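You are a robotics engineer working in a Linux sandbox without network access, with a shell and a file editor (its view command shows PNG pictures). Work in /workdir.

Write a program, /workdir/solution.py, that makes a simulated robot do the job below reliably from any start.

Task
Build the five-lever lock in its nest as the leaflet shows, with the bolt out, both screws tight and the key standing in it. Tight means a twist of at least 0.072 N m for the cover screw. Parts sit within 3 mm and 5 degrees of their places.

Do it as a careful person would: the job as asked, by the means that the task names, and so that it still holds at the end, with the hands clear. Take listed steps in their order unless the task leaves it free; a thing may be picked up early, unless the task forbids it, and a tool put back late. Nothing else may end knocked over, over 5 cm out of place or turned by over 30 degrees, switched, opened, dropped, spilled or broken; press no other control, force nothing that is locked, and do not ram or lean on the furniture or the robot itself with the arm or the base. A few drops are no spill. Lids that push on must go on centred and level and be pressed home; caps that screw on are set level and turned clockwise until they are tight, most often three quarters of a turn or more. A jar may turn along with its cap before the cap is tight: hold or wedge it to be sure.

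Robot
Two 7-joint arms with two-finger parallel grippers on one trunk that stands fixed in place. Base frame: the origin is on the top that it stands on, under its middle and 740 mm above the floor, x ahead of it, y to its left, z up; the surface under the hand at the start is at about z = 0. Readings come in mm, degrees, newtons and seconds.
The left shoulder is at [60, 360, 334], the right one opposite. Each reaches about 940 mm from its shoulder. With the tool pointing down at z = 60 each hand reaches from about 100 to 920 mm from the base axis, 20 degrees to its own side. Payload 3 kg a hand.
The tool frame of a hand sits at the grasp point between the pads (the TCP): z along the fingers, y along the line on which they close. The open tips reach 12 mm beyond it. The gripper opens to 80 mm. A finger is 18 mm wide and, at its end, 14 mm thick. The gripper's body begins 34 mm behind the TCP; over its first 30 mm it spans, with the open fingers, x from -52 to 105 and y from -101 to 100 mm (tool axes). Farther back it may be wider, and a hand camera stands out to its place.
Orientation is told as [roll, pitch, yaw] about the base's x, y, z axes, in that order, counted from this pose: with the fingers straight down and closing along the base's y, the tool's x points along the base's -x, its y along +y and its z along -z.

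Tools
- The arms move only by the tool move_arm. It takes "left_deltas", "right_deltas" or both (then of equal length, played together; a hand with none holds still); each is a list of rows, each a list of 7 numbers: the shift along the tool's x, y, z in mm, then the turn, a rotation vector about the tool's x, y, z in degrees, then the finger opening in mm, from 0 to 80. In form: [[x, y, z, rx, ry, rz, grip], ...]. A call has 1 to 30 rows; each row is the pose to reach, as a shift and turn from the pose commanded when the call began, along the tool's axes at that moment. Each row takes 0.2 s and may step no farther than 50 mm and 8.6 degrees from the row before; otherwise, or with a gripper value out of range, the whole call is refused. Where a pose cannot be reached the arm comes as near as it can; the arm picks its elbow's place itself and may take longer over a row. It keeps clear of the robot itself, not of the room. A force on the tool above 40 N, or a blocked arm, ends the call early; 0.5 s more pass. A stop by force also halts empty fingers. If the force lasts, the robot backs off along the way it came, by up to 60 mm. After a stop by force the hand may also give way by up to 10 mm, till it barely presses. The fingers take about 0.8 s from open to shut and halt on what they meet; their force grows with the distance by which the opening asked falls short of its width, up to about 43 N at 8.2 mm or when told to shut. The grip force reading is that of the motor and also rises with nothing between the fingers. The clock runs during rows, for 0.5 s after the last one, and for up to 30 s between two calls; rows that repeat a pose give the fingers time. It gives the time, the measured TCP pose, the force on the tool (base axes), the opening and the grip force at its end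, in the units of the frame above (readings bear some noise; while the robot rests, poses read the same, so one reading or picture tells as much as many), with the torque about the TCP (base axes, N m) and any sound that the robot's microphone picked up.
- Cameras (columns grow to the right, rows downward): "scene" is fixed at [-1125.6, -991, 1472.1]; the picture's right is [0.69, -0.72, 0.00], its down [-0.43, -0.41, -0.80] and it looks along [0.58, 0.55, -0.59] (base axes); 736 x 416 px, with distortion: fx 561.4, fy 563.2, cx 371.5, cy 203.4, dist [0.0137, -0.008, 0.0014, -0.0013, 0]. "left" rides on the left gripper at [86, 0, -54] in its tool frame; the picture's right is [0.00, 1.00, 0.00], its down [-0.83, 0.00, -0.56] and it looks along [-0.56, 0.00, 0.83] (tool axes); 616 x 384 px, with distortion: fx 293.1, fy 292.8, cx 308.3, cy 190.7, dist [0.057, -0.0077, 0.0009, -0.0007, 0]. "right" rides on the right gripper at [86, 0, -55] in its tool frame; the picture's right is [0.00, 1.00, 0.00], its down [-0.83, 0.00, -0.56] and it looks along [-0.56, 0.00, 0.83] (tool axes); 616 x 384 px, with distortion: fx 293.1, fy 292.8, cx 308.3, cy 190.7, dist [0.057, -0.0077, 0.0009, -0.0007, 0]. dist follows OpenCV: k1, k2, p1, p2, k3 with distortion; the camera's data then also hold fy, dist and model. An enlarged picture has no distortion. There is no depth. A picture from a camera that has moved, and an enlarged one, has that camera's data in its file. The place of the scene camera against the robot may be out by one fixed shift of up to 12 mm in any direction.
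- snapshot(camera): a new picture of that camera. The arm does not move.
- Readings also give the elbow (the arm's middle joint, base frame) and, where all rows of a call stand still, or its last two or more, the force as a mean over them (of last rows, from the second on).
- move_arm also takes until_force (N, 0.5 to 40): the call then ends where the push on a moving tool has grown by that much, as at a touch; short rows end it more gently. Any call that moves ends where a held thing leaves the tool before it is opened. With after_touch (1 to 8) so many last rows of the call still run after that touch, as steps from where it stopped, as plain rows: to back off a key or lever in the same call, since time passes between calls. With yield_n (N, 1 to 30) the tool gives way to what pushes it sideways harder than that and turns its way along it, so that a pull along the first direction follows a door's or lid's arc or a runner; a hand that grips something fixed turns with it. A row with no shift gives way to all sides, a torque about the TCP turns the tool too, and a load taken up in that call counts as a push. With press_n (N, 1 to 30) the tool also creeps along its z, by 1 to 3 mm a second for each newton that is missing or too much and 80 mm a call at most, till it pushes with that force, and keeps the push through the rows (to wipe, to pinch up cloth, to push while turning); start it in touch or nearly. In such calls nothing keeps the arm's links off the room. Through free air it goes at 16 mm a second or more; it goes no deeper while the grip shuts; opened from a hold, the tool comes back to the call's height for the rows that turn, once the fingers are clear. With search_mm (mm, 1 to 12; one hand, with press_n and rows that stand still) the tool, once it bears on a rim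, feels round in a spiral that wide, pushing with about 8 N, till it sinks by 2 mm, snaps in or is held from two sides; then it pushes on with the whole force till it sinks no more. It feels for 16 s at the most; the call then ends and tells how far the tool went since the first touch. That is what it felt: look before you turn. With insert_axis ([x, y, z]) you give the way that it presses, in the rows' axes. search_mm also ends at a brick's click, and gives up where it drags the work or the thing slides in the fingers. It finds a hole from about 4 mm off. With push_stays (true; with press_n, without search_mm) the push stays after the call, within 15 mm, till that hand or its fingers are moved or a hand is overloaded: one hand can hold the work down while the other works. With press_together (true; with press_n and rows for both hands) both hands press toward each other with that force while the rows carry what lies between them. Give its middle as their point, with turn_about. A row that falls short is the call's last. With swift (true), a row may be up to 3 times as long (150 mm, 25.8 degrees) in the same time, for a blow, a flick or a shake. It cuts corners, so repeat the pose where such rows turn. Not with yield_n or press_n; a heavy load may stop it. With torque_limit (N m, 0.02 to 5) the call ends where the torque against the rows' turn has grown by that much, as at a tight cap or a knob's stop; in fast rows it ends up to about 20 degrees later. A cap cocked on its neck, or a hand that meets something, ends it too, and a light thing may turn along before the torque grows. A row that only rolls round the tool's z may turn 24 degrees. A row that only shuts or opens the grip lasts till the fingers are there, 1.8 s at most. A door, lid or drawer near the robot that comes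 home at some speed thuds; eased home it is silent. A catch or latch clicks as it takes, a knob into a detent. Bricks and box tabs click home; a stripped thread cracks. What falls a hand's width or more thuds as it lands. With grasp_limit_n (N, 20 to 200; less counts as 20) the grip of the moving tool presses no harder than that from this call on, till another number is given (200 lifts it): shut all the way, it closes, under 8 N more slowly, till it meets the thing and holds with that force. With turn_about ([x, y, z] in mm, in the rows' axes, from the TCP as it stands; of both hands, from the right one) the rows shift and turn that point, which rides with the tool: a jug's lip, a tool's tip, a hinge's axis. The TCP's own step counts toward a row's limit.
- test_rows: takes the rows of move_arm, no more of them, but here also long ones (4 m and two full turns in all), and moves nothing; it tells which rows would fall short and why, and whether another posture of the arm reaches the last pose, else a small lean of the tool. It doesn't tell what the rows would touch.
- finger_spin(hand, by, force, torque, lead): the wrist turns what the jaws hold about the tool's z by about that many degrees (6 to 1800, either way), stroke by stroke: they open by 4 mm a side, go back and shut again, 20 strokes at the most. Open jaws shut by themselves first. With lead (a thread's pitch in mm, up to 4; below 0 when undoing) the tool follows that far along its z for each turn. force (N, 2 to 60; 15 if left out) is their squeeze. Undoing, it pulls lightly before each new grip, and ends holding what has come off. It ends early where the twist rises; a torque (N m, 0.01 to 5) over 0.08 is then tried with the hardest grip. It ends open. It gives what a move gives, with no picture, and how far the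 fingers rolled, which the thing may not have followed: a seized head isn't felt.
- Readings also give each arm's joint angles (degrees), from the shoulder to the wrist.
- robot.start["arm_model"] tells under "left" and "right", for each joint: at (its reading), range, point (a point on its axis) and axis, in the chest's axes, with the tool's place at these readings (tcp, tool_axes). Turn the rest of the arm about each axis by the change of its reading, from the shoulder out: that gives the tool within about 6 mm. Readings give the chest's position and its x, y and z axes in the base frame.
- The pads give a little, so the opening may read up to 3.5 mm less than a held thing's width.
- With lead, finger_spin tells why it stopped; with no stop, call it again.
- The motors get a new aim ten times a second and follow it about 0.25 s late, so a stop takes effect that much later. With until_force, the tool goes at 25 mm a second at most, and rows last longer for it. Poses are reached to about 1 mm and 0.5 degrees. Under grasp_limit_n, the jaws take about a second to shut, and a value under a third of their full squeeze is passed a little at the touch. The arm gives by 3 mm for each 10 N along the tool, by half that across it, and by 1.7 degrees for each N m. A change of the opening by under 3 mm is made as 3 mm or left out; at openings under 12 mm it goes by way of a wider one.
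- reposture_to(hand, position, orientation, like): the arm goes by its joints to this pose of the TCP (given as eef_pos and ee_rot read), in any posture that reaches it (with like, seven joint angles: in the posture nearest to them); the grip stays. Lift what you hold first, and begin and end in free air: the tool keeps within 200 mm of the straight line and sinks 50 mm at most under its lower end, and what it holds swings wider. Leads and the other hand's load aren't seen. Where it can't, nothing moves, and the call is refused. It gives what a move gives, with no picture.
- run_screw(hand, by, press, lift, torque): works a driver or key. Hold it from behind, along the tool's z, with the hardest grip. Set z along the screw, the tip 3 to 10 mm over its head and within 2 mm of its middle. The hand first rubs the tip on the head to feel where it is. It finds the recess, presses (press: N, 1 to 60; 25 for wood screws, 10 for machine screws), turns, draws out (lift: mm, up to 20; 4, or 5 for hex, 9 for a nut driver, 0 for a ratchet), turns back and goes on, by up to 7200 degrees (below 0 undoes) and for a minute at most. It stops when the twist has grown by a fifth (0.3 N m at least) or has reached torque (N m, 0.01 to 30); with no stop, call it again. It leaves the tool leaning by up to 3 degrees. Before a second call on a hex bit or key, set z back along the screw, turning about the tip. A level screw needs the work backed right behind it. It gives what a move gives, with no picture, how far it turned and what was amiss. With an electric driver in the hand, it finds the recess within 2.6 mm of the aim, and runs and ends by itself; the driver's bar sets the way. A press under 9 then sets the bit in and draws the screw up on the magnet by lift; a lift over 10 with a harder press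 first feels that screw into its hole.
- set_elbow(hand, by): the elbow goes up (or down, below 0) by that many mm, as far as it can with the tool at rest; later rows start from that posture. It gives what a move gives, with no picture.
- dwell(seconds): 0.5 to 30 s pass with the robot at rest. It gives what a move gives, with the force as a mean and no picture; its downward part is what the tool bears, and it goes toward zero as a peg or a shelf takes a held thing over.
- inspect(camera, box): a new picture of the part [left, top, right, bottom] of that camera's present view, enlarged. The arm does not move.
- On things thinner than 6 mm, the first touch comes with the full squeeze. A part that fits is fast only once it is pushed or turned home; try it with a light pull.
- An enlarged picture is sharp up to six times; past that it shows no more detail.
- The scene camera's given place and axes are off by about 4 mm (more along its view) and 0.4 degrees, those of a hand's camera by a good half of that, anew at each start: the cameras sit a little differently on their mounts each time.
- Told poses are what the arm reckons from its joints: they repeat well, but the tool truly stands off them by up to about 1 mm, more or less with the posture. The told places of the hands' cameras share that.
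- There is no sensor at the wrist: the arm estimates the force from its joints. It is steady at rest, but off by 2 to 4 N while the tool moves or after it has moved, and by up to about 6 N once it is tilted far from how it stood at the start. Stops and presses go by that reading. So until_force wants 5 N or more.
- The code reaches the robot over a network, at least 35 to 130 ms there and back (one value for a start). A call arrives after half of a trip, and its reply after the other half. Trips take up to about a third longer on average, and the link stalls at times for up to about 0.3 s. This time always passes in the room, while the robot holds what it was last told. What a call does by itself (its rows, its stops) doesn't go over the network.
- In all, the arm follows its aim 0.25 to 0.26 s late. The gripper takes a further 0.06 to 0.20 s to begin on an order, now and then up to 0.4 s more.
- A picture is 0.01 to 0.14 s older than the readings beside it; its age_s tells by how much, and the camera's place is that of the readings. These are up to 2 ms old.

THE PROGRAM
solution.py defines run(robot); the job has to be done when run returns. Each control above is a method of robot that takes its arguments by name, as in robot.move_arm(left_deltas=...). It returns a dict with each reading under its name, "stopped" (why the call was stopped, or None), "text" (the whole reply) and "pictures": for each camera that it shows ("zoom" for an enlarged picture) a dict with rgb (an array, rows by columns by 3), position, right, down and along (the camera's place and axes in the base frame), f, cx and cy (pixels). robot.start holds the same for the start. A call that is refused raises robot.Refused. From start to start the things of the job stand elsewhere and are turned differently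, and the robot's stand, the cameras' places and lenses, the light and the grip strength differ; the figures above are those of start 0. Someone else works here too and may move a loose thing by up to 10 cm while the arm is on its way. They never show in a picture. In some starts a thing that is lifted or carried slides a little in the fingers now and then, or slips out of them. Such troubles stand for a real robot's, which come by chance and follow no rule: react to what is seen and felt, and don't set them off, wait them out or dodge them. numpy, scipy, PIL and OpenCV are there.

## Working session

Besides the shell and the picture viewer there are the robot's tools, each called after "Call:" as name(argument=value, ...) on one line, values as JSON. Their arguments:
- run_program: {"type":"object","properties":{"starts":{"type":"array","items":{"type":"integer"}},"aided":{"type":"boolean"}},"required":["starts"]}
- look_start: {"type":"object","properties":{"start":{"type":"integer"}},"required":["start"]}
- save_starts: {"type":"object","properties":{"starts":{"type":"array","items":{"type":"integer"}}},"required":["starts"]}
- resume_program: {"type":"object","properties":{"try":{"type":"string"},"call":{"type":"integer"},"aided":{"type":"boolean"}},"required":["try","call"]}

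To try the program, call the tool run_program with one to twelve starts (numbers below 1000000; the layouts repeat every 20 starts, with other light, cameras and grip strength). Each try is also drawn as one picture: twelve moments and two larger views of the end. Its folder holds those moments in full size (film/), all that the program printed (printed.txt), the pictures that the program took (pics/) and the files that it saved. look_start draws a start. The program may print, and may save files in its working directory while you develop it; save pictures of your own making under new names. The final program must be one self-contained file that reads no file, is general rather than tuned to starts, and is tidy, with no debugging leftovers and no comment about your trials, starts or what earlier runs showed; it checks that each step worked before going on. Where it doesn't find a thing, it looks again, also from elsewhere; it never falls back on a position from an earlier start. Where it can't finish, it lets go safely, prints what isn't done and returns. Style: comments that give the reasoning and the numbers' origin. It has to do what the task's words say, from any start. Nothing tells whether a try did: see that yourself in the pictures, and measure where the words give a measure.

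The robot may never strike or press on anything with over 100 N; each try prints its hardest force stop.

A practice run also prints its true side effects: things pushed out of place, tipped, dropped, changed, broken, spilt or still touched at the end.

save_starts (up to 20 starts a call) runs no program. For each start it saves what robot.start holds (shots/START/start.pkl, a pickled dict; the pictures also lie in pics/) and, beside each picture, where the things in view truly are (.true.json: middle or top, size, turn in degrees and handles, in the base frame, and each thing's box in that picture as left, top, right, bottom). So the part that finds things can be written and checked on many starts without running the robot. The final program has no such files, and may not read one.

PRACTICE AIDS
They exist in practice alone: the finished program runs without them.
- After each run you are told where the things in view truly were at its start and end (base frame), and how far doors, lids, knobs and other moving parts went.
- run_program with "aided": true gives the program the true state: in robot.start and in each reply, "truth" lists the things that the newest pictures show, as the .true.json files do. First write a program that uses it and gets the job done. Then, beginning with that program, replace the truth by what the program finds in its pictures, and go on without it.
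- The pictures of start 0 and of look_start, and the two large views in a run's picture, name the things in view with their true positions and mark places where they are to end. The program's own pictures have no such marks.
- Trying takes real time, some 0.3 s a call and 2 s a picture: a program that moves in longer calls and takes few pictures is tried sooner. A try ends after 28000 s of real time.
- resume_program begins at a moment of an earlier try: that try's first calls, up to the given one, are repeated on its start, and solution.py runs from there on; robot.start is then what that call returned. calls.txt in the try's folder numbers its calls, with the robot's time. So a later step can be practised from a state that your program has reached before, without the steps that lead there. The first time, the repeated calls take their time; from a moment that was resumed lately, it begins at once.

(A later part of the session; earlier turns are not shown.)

```bash
cd /workdir; cat src/50_hand.py
```

```text
# ----------------------------------------------------------------------------------------------
# One hand: moving, gripping and looking
# ----------------------------------------------------------------------------------------------

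class Trouble(Exception):
    """A step did not work."""


class Arm:
    """The chain of joints, from the robot's own model; it foretells how the controller will move them."""

    def __init__(self, start, side, tool):
        model, chest = start['arm_model'][side], frame(start['chest position'], np.transpose(start['chest axes']))
        self.at, self.limits, self.tool = np.array(model['at']), np.array(model['range']), tool
        self.points, self.axes = apply(chest, model['point']), np.array(model['axis']) @ chest[:3, :3].T

    def place(self, joints):
        """The tool's pose, and a point on each joint's axis and its direction."""
        T, points, axes = np.eye(4), [], []
        turns = Rotation.from_rotvec(self.axes * (joints - self.at)[:, None], degrees=True).as_matrix()
        for point, axis, R in zip(self.points, self.axes, turns):
            points.append(apply(T, point))
            axes.append(T[:3, :3] @ axis)
            T = T @ frame(point - R @ point, R)
        return T @ self.tool, np.array(points), np.array(axes)

    def toward(self, joints, target, third=None):
        """A step of the joints toward the target: the smallest one, or one that also sets joint 3."""
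        T, points, axes = self.place(joints)
        J = np.r_[np.cross(axes, T[:3, 3] - points).T / 1000, axes.T]
        miss = np.r_[(target - T)[:3, 3] / 1000, Rotation.from_matrix(target[:3, :3] @ T[:3, :3].T).as_rotvec()]
        if third is not None:
            J, miss = np.r_[J, np.eye(7)[2:3]], np.r_[miss, math.radians(third - joints[2])]
        return joints + np.degrees(J.T @ np.linalg.solve(J @ J.T + 1e-5 * np.eye(len(J)), miss))

    def follow(self, joints, poses):
        """The joints along a way.  The controller always takes the smallest step, so the elbow drifts."""
        track = [joints]
        for A, B in zip(poses, poses[1:]):
            for T in steps(A, B, 30, 6):
                track.append(self.toward(track[-1], T))
        return track

    def swivelled(self, joints, third):
        """The posture with the tool where it is and joint 3 at this angle."""
        target = self.place(joints)[0]
        if abs(joints[2]) > 90:  # the shoulder has flipped over: joints 1 and 3 turned by half give the same elbow
            joints = joints * (1, -1, 1, 1, 1, 1, 1) + math.copysign(180, joints[2]) * np.array([1, 0, -1, 0, 0, 0, 0])
        for angle in [*np.linspace(joints[2], third, 12), third, third]:
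            joints = self.toward(joints, target, angle)
        return joints


class Hand:
    def __init__(self, robot, side):
        self.robot, self.side = robot, side
        self.sign = 1 if side == 'left' else -1
        self.read(robot.start)
        self.arm = Arm(robot.start, side, self.pose)
        self.shoulder = self.arm.points[1]
        self.aim = self.pose  # the commanded pose, which rows count from
        self.opening = 80.0
        self.part = self.held = None  # what it holds, and that part's pose in the tool's frame
        self.took = self.grip_width = None  # the tool's pose and the jaws' opening when it took that
        picture = robot.start['pictures'][side]
        self.mount = self.told_mount = inv(self.pose) @ told_camera(picture)
        self.focal, self.centre = picture['f'], np.array([picture['cx'], picture['cy']])
        self.picture_size = np.array(picture['rgb'].shape[1::-1])

    def read(self, reply):
        self.reply = reply
        _clock[0] = reply['time_s']; note_truth(reply)  #DEV
        self.pose = tool_pose(reply[self.side + '_eef_pos'], *reply[self.side + '_ee_rot'])
        self.gap = reply[self.side + '_finger_gap']
        self.joints = np.array(reply[self.side + '_joint angles'])

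    def robot_time(self): return _clock[0]  #DEV

    # -- where it can go

    def polar(self, T):
        """Bearing and distance from the shoulder, height, the wrist's roll (about joint 7), pitch and roll."""
        dx, dy = T[:2, 3] - self.shoulder[:2]
        bearing = math.degrees(math.atan2(dy, dx))
        yaw, pitch, roll = Rotation.from_matrix((T @ DOWN)[:3, :3]).as_euler('ZYX', degrees=True)
        return np.array([bearing, math.hypot(dx, dy), T[2, 3], (self.sign * (yaw - bearing) + 225) % 360 - 225, pitch, roll])

    def from_polar(self, v):
        bearing, distance, z, twist, pitch, roll = v
        x, y = self.shoulder[:2] + distance * turn(rz=bearing)[:2, 0]
        return tool_pose((x, y, z), roll, pitch, bearing + self.sign * twist)

    def wrist(self, T):
        """The wrist's middle: 207 mm behind the TCP, and 88 mm aside toward the shoulder."""
        behind = apply(T, (0, 0, -207))
        aside = (self.shoulder - behind) * (1, 1, 0)
        aside -= T[:3, 2] * (aside @ T[:3, 2])
        return behind + 88 * aside / np.linalg.norm(aside)

    def strain(self, T):
        """0 where the arm is at ease, and growing toward its limits.

        The elbow's range keeps the wrist 205 to 719 mm from the shoulder; joint 7 ends at -209 and 119 degrees.
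        """
        span, twist = np.linalg.norm(self.wrist(T) - self.shoulder), self.polar(T)[3]
        if not (200 < span < 715 and -212 < twist < 122):
            return math.inf
        return max(0, 260 - span, span - 655) / 15 + max(0, abs(twist + 45) - 125) / 12

    def body(self, T, opening, loaded=True):
        """Padded points on the hand, its wrist and its load, with the tool at T."""
        points = [moved(T, hand_skin(round(opening))), padded([self.wrist(T)], 58)]
        if self.part and loaded:
            points.append(padded(apply(T @ self.held, self.part.shape.points[::3]), 0))
        return np.concatenate(points)

    def links(self, joints):
        """Padded points along the forearm; the elbow's housing stands out by 110 mm."""
        _, _, bend, elbow, wrist, _, _ = self.arm.place(joints)[1]
        return np.c_[[bend, *np.linspace(elbow, wrist, 6)], [110, *np.linspace(110, 60, 6)]]

    def arc_way(self, A, B, height, pace, sag=0):
        """Poses from above A to above B, at least so high, round the shoulder and within the wrist's range.

        Halfway they are drawn in toward the shoulder by sag.
        """
        a, b = self.polar(A), self.polar(B)
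        a[2], b[2] = max(a[2], height), max(b[2], height)
        length = math.hypot(math.radians(b[0] - a[0]) * max(a[1], b[1]), *(b - a)[1:3], 3 * sag)
        angle = math.hypot(b[0] - a[0] + self.sign * (b[3] - a[3]), *(b - a)[4:])
        n = max(1, math.ceil(length / pace), math.ceil(angle / (pace / 5)))
        return [self.from_polar(a + (b - a) * t - np.eye(6)[1] * sag * math.sin(math.pi * t)) for t in np.linspace(0, 1, n + 1)]

    def can_follow(self, poses):
        """Ask the controller whether the arm gets through these poses."""
        poses = [poses[round(i)] for i in np.linspace(0, len(poses) - 1, min(30, len(poses)))]
        try:
            text = self.robot.test_rows(**self.rows(poses, [self.opening] * len(poses)))['text']
        except self.robot.Refused as refusal:
            log('   refused', refusal)  #DEV
            return False
        if 'every row is in reach' not in text: log('   test', self.side, text[:230].replace('\n', ' '))  #DEV
        return 'every row is in reach' in text

    # -- moving

    def rows(self, poses, openings):
        rows, spin = [], np.zeros(3)
        for T, opening in zip(poses, openings):
            v = to_six(inv(self.aim) @ T)
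            long_way = v[3:] * (1 - 360 / max(np.linalg.norm(v[3:]), 1))  # a turn may go on past 180 degrees
            spin = min(v[3:], long_way, key=lambda r: np.linalg.norm(r - spin))
            rows.append([float(a) for a in (*v[:3], *spin, opening)])
        return {self.side + '_deltas': rows}

    def play(self, poses, openings=None, **options):
        """Run rows through these poses, 20 a call so that no call turns the tool by 180 degrees.

        Returns whether the last pose was reached.
        """
        openings = np.clip(np.broadcast_to(self.opening if openings is None else openings, len(poses)), 0, 80)
        for i in range(0, len(poses), 20):
            self.read(self.robot.move_arm(**self.rows(poses[i:i + 20], openings[i:i + 20]), **options))
            self.aim, self.opening = poses[i:i + 20][-1], openings[i:i + 20][-1]
            off, angle = apart(self.aim, self.pose)
            if self.reply['stopped'] or off > 3 or angle > 1.5: show(self, '   !')  #DEV
            if self.reply['stopped'] or off > 2.5 or angle > 1:
                self.aim = self.pose
            if self.part and self.gap < self.grip_width - 2.5:
                self.part.pose, self.part.sure = self.pose @ self.held, False
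                lost, self.part = self.part, None
                raise Trouble('the %s slipped out of the fingers' % lost.name)
            if self.reply['stopped'] or off > 8 or angle > 3:
                return False
        return True

    def move(self, target, pace=40.0, **options):
        return self.play(steps(self.aim, target, pace), **options)

    def go(self, target, pace=40.0):
        if not self.move(target, pace):
            raise Trouble('the %s arm was stopped' % self.side)

    def rise(self, dz, pace=15.0):
        self.go(raised(self.aim, dz), pace)

    def grip(self, opening, **options):
        self.play([self.aim] * 3, opening, **options)

    def settle(self, T, within):
        """Go to T and work off what the joints' friction leaves sideways (about 0.5 mm a move)."""
        self.go(T, 10)
        for _ in range(4):
            miss = T[:3, 3] - self.pose[:3, 3]
            if np.hypot(*miss[:2]) <= within:
                break
            log('      settle', miss)  #DEV
            self.go(shift(*(0.7 * miss)) @ self.aim)

    def lower(self, z, pace=2.0, enough=math.inf):
        """Go straight down till the TCP is at z or something is touched; return how far it fell short.

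        The force reading wavers, so after a touch more than enough mm short it goes on while it gains ground.
        """
        while True:
            before = self.pose[2, 3]
            end = raised(self.aim, z - before)
            near = raised(end, np.clip(before - z, 0, 3))  # a fingertip meets the bench hard unless it creeps
            self.play(steps(self.aim, near, pace) + steps(near, end, 1), until_force=6)
            if self.pose[2, 3] - z < enough or self.pose[2, 3] > before - 0.7:
                break
        return self.pose[2, 3] - z

    def feel_in(self):
        """Press down lightly and feel round till what is held sinks in."""
        down = [float(v) for v in -self.aim[2, :3]]
        self.play([self.aim] * 3, press_n=8, search_mm=3, insert_axis=down)
        show(self, '   felt')  #DEV
        self.aim = self.pose

    def reposture(self, joints, T):
        """Go by the joints to the pose T in this posture.  Near the other arm that is refused, and nothing moves."""
        yaw, pitch, roll = Rotation.from_matrix((T @ DOWN)[:3, :3]).as_euler('ZYX', degrees=True).tolist()
        with contextlib.suppress(self.robot.Refused):
            self.read(self.robot.reposture_to(hand=self.side, position=T[:3, 3].tolist(),
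                                              orientation=[roll, pitch, yaw], like=joints.tolist()))
            self.aim = T
        if self.reply['stopped'] or apart(self.aim, self.pose)[0] > 2.5:
            self.aim = self.pose

    # -- looking

    def sees(self, T, points, opening):
        """The share of these points that the camera would see with the tool at T."""
        P = apply(inv(T), points)
        Q = apply(inv(self.mount), P)
        inside = (np.abs(self.focal * Q[:, :2] / Q[:, 2:]) < self.picture_size / 2 - 15).all(1)
        return (inside & ~jaws_shape(round(opening)).hides(P, self.mount[:3, 3], -0.9)).mean()

    def picture(self, lo, hi):
        """An enlarged picture that holds this window of the camera's view."""
        lo, hi = np.clip(lo, 0, self.picture_size), np.clip(hi, 0, self.picture_size)
        size = self.picture_size * np.clip(((hi - lo) / self.picture_size).max(), 1 / 6, 1)
        lo = np.clip((lo + hi - size) / 2, 0, self.picture_size - size)
        reply = self.robot.inspect(camera=self.side, box=[int(v) for v in (*lo, *(lo + size))])
        picture = reply['pictures']['zoom']
        note_truth(reply)  #DEV
        tool = told_camera(picture) @ inv(self.told_mount)
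        return View(picture, tool @ self.mount, self, tool)

    def look(self, points, margin=5.0):
        """An enlarged picture that holds these points with so many mm round them."""
        Q = apply(inv(self.pose @ self.mount), points)
        depth = np.maximum(Q[:, 2:], 20)
        pixels, pad = self.centre + self.focal * Q[:, :2] / depth, self.focal * margin / depth
        return self.picture((pixels - pad).min(0), (pixels + pad).max(0))

    def panorama(self):
        """The whole view at twice the sharpness, put together from its quarters."""
        size = self.picture_size
        whole = {'rgb': np.zeros((*2 * size[::-1], 3), np.uint8), 'f': 2 * self.focal, 'cx': size[0], 'cy': size[1]}
        for corner in itertools.product((0, 0.48), repeat=2):
            tile = self.picture(size * corner, size * np.add(corner, 0.52))
            k = whole['f'] / tile.focal
            cv2.warpAffine(tile.rgb, np.c_[k * np.eye(2), size - k * tile.centre], tuple(2 * size), whole['rgb'],
                           cv2.INTER_LINEAR, cv2.BORDER_TRANSPARENT)
        return View(whole, tile.eye, self, tile.tool)

    def calibrate(self):
        """Find where the camera truly sits (some 5 mm and 0.3 degrees off at most) from its view of the open pads."""
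        views = [self.look([apply(self.pose, (2, side * 46, 3))], 23) for side in (-1, 1)]
        pads = copy.copy(jaws_shape(self.gap))
        pads.solids = []
        for view in views:
            view.eye, view.screens = self.told_mount, []

        def fitted(views, T):
            return refine(views, pads, T, (3, 3, 3, 0.25, 0.25, 0.25), (2.5, 1.5, 1.0, 0.6, 0.4, 0.3, 0.2),
                          about=frame(self.told_mount[:3, 3]))

        # One pad first: with the distance wrong, a fit to both would cling to one of them.
        guesses = [shift(*(depth * self.told_mount[:3, 2])) for depth in (0, -4, 4)]
        fit = best(fitted(views, fitted([view], T).pose)
                   for view in views for _, T in scan(view, pads, guesses, 9, 0.3, 2, plane=self.told_mount))
        log('calibrate', self.side, to_six(fit.pose), 'q %.2f' % fit.quality)  #DEV
        if fit.quality > 0.8:
            self.mount = inv(fit.pose) @ self.told_mount
        return fit.quality > 0.8
```

```bash
cd /workdir; cat src/40_room.py
```

```text
# ----------------------------------------------------------------------------------------------
# The things on the bench, how the parts are held, and how much room there is
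# ----------------------------------------------------------------------------------------------

class Thing:
    """cell is the grid (mm) on which it is searched for; rests are the ways it can lie, the usual one first."""

    def __init__(self, name, shape, cell=3.0, rests=(np.eye(4),), pose=None):
        self.name, self.shape, self.cell, self.rests, self.pose = name, shape, cell, rests, pose

    def middle(self):
        return apply(self.pose, self.shape.ball[0])

    def matches(self, view, T):
        return True

    def likeness(self, view, T):
        return view.agreement(self.shape, T)

    def fit(self, views, T, spread, screens):
        return refine(views, self.shape, T, spread, screens=screens, about=frame(apply(T, self.shape.ball[0])))


@dataclasses.dataclass(eq=False)
class Hold:
    """The pads close along the axis on the point; they reach so far below it, and the part's faces so far above it."""
    point: tuple
    axis: np.ndarray
    width: float
    below: float
    above: float
    skew: float = 0  # the jaws may stand askew by this angle, for shutting them swings a light part round
    steepest: float = 90  # the most that the tool may lean


class Part(Thing):
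    """A thing to build in.  place is given in the case's frame; it is lined up entry mm above that."""
    pitches = (20, 10, 30, 0, 40, -10, 46, -20, -30)  # best first: the camera sees more from higher up
    squeeze = 200  # N, the hardest grip
    sink = -0.6  # how far the fingertips may reach below its underside
    let_go = 0.0  # how far above its place it is released
    slack = 6  # how much the jaws open for that
    doubt = 4  # how far it may be seen to have slid along the camera's line of sight
    rolls = ()  # where it is round, it can roll between the pads about these axes of its own
    wobble = 0.25  # the sine of a tilt that level jaws still square up
    tip = 22  # from how steep a tilt it still falls flat when it is let go on the bench
    loose = (1.8, 1.6, 3, 4)  # how far off its place it may seem: sideways, in height, tilted and turned

    def __init__(self, name, shape, cell, rests, holds, place, entry):
        super().__init__(name, shape, cell, rests)
        self.holds, self.place, self.entry = holds, place, entry
        self.flats = rests[:1]  # the ways in which it is put down on the bench
        self.sure = False  # whether its pose is good enough to plan a grasp

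    def goals(self, case):
        return [(case @ self.place, 0)]

    def nearest_goal(self, goal, T):
        """Of the goals that are as good as this one, the one nearest to the pose T."""
        return goal

    def resting(self, case):
        """Where it comes to lie once it is let go in its place."""
        return case @ self.place

    def tidied(self, T):
        """Of the poses that look alike, the one that the holds are meant for."""
        return T

    def is_home(self, case, T):
        """Within the task's 3 mm and 5 degrees; a part that hangs on a rim is 2.4 mm or more too high."""
        off = to_six(inv(self.resting(case)) @ T)
        return (np.abs([np.hypot(*off[:2]), off[2], np.hypot(*off[3:5]), off[5]]) < self.loose).all()

    def set_downs(self, flat):
        """Poses on the bench from which it falls into this one, each with its tilt.

        Near the bench the tool can swing through only 80 degrees, too few to right a part that has toppled.
        """
        if self.pose[2, :3] @ flat[2, :3] > 0.7:
            return [(flat, 0)]
        about = frame(self.shape.ball[0])
        tilted = [(flat @ about @ turn(*(a * hold.axis)) @ inv(about), abs(a))
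                  for hold in self.holds for a in np.multiply((-0.5, 0.5, -1, 1), self.tip)]
        return [(flat, 0)] + [(raised(T, -apply(T, self.shape.points)[:, 2].min()), a) for T, a in tilted]


class Lever(Part):
    sink = 1.8  # its edges are only 2 mm high
    wobble = 0
    slack = 4  # the case's wall stands right behind one finger
    tip = 74
    loose = (2.0, 2.8, 3.5, 5)  # one that hangs on a pin is 5.7 mm or more too high
    # Colour of each dot against the brass round it: logarithms of the ratios in red, green and blue.
    DOTS = {'red': (-0.14, -1.01, -0.39), 'green': (-1.28, -0.25, -0.14), 'white': (-0.02, 0.16, 0.82),
            'blue': (-1.27, -0.65, 0.76), 'black': (-1.26, -1.08, -0.37)}

    def __init__(self, colour, level):
        belly = CUTS[colour][0]
        holds = [Hold((-47, 0, 1), Y, 24, 2.8, 1), Hold((-32, -belly / 2, 1), Y, 24 + belly, 2.8, 1), Hold((-23, 0, 1), X, 62, 2.8, 1)]
        # The pack starts on the bolt's 2.9 mm tail and grows by 2.3 mm a lever; the pivot ends at z = 30.
        z = FLOOR + 3 + 2.3 * level
        super().__init__(colour + ' lever', LEVERS[colour], 1.3, [np.eye(4), shift(z=2) @ turn(rx=180)], holds,
                         shift(*PIVOT, z) @ turn(rz=1.5), 32 - z)  # turned a little, to make room at the wall
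        self.colour = colour
        self.let_go = max(2.5, 18.5 - z)  # on both pins by then, and the fingers' shanks still clear the rim

    def resting(self, case):
        return case @ frame(self.place[:3, 3])

    def matches(self, view, T):
        if lean(T) > 90:
            return True
        dot = [(x, y, 2) for r in (1.5, 3, 4.5) for x, y in arc(*DOT, r, n=12)]
        brass = [(x, y, 2) for x in np.linspace(-52, -26, 12) for y in (-9, 9)]
        dot, brass = (np.median(view.colours(view.project(apply(T, P))[None])[0], 0) + 5 for P in (dot, brass))
        off = np.log(dot / brass) - np.array(list(self.DOTS.values()))
        off -= 0.6 * off.mean(1, keepdims=True)  # brass shines, so its brightness tells less than its hue
        return list(self.DOTS)[np.linalg.norm(off, axis=1).argmin()] == self.colour


class Curtain(Part):
    rolls = (Z,)

    def tidied(self, T):
        return T @ shift(z=18.5) @ turn(ry=180) if lean(T) > 100 else T  # both ends are alike


class Cover(Part):
    let_go = 2.6  # just above the rim
    loose = (1.5, 1.4, 1.5, 3)  # one that hangs on the rim tilts by 1.3 to 1.8 degrees


class Screw(Part):
    """It is taken by the head with the tool leaning one way, and stands upright once the tool leans the other."""
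    pitches = (50, 45, 40, -30, -25, 15, 0, 28, -15)
    squeeze = 20
    let_go = 0.1
    doubt = 0  # it is too small for that
    tip = 50

    def __init__(self, name, boss):
        holds = [Hold((0, 0, 1.5), turn(rz=a)[:3, 1], 9.2, 4, 1.5) for a in (0, 90, 45, 135)]
        holds += [Hold((0, 0, 1.5), Y, 9.2, 4, 1.5, skew) for skew in (-22, 22)]
        # End to end, along a wall.  A leaning pad bears with its corner only, so then it has to be centred.
        holds += [Hold((0, y, -3.7), turn(ry=13)[:3, 2], 16.9, 4, 1.5, 0, 90 if abs(y) < 3 else 10) for y in (0, -2, 2, -5.5, 5.5)]
        # Lying, it rests on its head's rim and its tip.  Its place here is only the start of the
        # thread: the tip 4 mm into the hole.
        super().__init__(name, SCREW, 0.7, [shift(z=4.5) @ turn(ry=77), shift(z=4.2) @ turn(ry=180)], holds,
                         shift(*boss, RIM + 8), 6.5)
        self.hole = shift(*boss, RIM)

    def likeness(self, view, T):
        return view.agreement(SCREW, T) + 2 * hue_match(view, SCREW, T)[0]

    def fit(self, views, T, spread, screens):
        """By its edges, or by its hue and then only the nearest edges, whichever fits better."""
        fits = [super().fit(views, T, spread, screens)]
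        if len(views) == 1:
            about = frame(apply(T, SCREW.ball[0]))
            turned = [about @ turn(rz=a + b) @ inv(about) @ T for a in (0, -5, 5, -10, 10) for b in (0, 180)]
            T = max((hue_match(views[0], SCREW, U, 3) for U in turned), key=lambda match: match[0])[1]
        fits.append(refine(views, SCREW, T, np.minimum(spread, (0.15, 0.15, 0.3, 3, 3, 1)), (0.5, 0.4, 0.3), screens,
                           frame(apply(T, SCREW.ball[0]))))
        for fit in fits:
            hue = np.mean([hue_match(view, SCREW, fit.pose)[0] for view in views])
            fit.edge, fit.hue = fit.quality, hue  #DEV
            fit.quality, fit.merit = max(fit.quality, (fit.quality + hue) / 2), (fit.merit + 4 * hue) / 3
        return best(fits)

    def goals(self, case):
        return [(case @ self.place @ turn(rz=a), 0) for a in range(0, 360, 30)]

    def nearest_goal(self, goal, T):
        return goal @ turn(rz=heading(inv(goal) @ T))

    def resting(self, case):
        return raised(case @ self.hole, 5)  # on the first turn of the thread

    def tidied(self, T):
        x, y = -T[2, :2] if 15 < lean(T) < 165 else T[0, :2]
        return T @ turn(rz=math.degrees(math.atan2(y, x)))

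    def is_home(self, case, T):
        x, y, z = (inv(case @ self.hole) @ T)[:3, 3]
        return np.hypot(x, y) < 1.8 and -1.5 < z < 8 and lean(T) < 10


class Key(Part):
    """It is taken by the bow's rim, so that the camera sees its face and not just its edge."""
    pitches = (0, 10, 20, -10, 30, 40, -20, 46, -30)
    rolls = (X,)
    loose = (2.0, 3.0, 4, 5)  # one that stands on the curtain or the levers is 5 mm or more too high

    def __init__(self):
        super().__init__('key', KEY, 1.2, [np.eye(4), shift(z=3) @ turn(ry=90), shift(z=3) @ turn(ry=-90)],
                         [Hold((0, 0, 63.1), turn(rx=a)[:3, 1], 26, 6, 6) for a in (0, 28, -28)], shift(*KEYHOLE, FLOOR), 36)
        self.flats = self.rests[1:]

    def is_home(self, case, T):
        """The bit doesn't show once it is in, but it goes in only the right way round."""
        return super().is_home(case, T) or super().is_home(case, T @ turn(rz=180))


def lock_parts():
    """The loose parts in the leaflet's order, steps 2 to 11."""
    bolt = Part('bolt', BOLT, 2.0, [np.eye(4), shift(z=13) @ turn(rx=90), shift(z=13) @ turn(rx=-90)],
                # By the heavy head; the tips stay 6.5 mm up, clear of the tail and of the nest's brackets.
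                # Where the head lies too near the robot, the stump will do.
                [Hold((-39.35, 0, 12), X, 35.3, 5.5, 6), Hold((-53.5, 0, 12), Y, 26, 5.5, 6), Hold((-29, 0, 12), Y, 26, 5.5, 6),
                 Hold((4.2, 0, 10), X, 4, 5.5, 5), Hold((4.2, 0, 10), Y, 4, 5.5, 5)],
                shift(-14.9, 12, FLOOR), 23.5)  # thrown out: the pivot stands in the slot's inner end
    levers = [Lever(colour, level) for level, colour in enumerate(LEVERS)]
    toppled = [shift(z=7.5) @ turn(ry=90) @ turn(rz=a) for a in (-15, 195, 90, -90)]
    holds = [Hold((0, 0, 12.5), X, 15, 6, 6), Hold((0, -1.95, 12.5), Y, 18.9, 6, 6)]
    holds += [Hold((1.3 * side, -2.1, 12.5), turn(rz=15 * side)[:3, 1], 19.7, 6, 6) for side in (-1, 1)]  # level once it has toppled
    holds += [Hold((0, -2, 9.25), Z, 18.5, 6, 6)]
    curtain = Curtain('curtain', CURTAIN, 1.0, [np.eye(4), *toppled], holds, shift(*KEYHOLE, FLOOR), 5)
    cover = Cover('cover', COVER, 2.5, [np.eye(4)],  # by the escutcheon
                  [Hold((1, -23, 9), X, 16.8, 5.4, 5.3), Hold((1, -23, 9), Y, 24.9, 5.4, 5.3)], shift(z=BOSS_TOP), 6)
    screws = [Screw('screw %d' % (i + 1), boss) for i, boss in enumerate(BOSSES)]
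    return bolt, levers, curtain, cover, screws, Key()


def skin(*ranges, step):
    """Points on the faces of a box."""
    P = np.stack(np.meshgrid(*(np.linspace(a, b, 1 + math.ceil((b - a) / step)) for a, b in ranges)), -1).reshape(-1, 3)
    return P[((P == P.min(0)) | (P == P.max(0))).any(1)]


def padded(points, room):
    return np.c_[points, np.full(len(points), room)]


PAD = skin((-9, 9), (0, 14.5), (-5.7, 12), step=2.3)  # a fingertip, with y counted from its gripping face


@functools.lru_cache(maxsize=None)
def hand_skin(opening):
    """Points on the hand in the tool's frame, each with the room that it should keep."""
    shank = skin((-9.5, 9.5), (8, 15), (-36, -5.7), step=4)
    shank[:, 1] += (-5.7 - shank[:, 2]) / 30 * (14 + 11 * (shank[:, 1] - 8) / 7)
    finger = np.r_[padded(PAD, 0), padded(shank, 1.5)] + (0, opening / 2, 0, 0)
    camera = skin((24, 109), (-25, 25), (-90, -49), step=8)
    camera[:, 2] = np.minimum(camera[:, 2], np.interp(camera[:, 0], (95, 109), (-49, -68)))
    body = np.r_[skin((-24, 24), (-102, 102), (-100, -34), step=8), skin((-52.5, -30), (-16, 16), (-80, -45), step=8), camera]
    wrist = [(x, y, z) for z in range(-260, -100, 15) for x, y in arc(0, 0, 50 if z > -150 else 62)]
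    return np.r_[finger, finger * (1, -1, 1, 1), padded(body, 2), padded(wrist, 8)]


def moved(T, points):
    """Apply a pose to padded points."""
    return np.c_[apply(T, points[:, :3]), points[:, 3]]


def grasp(part, hold, sign, pitch, shut=False):
    """The tool's pose for this hold, leaning by pitch about the line on which the jaws close.

    Once they are shut, the part has turned square to them.
    """
    y = part.pose[:3, :3] @ hold.axis * sign
    x = np.cross(y, Z) / np.linalg.norm(np.cross(y, Z))
    y = y if shut or abs(y[2]) > part.wobble else np.cross(Z, x)
    axes = np.c_[x, y, np.cross(x, y)]
    point = apply(part.pose, hold.point)
    below = min(hold.below, ((point - apply(part.pose, part.shape.points)) @ axes[:, 2]).max() + part.sink)
    tool = tool_pose((0, 0, 0), pitch=pitch)
    face = apply(tool, PAD[PAD[:, 1] == 0])
    lowest = face[:, 2].min()
    middle = face[face[:, 2] < lowest + below + hold.above, 0].mean()  # of the pads' share that bears
    return frame(point, turn(rz=0 if shut else hold.skew)[:3, :3] @ axes) @ shift(-middle, 0, -below - lowest) @ tool


class Room:
    def __init__(self, things, corner=None):
        self.things, self.corner = things, corner  # the corner's x and y point into the two walls

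    def screens(self, *without):
        return [(thing.shape, thing.pose) for thing in self.things if thing.pose is not None and thing not in without]

    def first_hit(self, top, bottom, *without):
        """Where the line from a point down to another on the bench first meets something."""
        line = np.linspace(top, bottom, 2 + int(abs(top[2]) / 0.3))
        inside = [shape.distance(apply(inv(T), line)) <= 0 for shape, T in self.screens(*without)
                  if np.linalg.norm(apply(T, shape.ball[0]) - top) < shape.ball[1] + math.dist(top, bottom)]
        return line[np.any([*inside, line[:, 2] == bottom[2]], 0).argmax()]

    def gap_under(self, part, pose):
        """How far the part would float at this pose over what lies under its middle."""
        x, y, z = apply(pose, part.shape.ball[0])
        return apply(pose, part.shape.points)[:, 2].min() - self.first_hit((x, y, max(z + 3, 1)), (x, y, 0), part)[2]

    def to_walls(self, points):
        return math.inf if self.corner is None else -(apply(inv(self.corner), points[:, :3])[:, :2] + points[:, 3:]).max()

    def clearance(self, points, *without):
        """The least room (mm, up to 30) between padded points and the walls, the bench or anything on it."""
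        least = min(30.0, (points[:, 2] - points[:, 3]).min(), self.to_walls(points))
        for shape, T in self.screens(*without):
            middle, radius = shape.ball
            near = points[np.linalg.norm(points[:, :3] - apply(T, middle), axis=1) - points[:, 3] < radius + least]
            if len(near):
                least = min(least, (shape.distance(apply(inv(T), near[:, :3])) - near[:, 3]).min())
        return least
```

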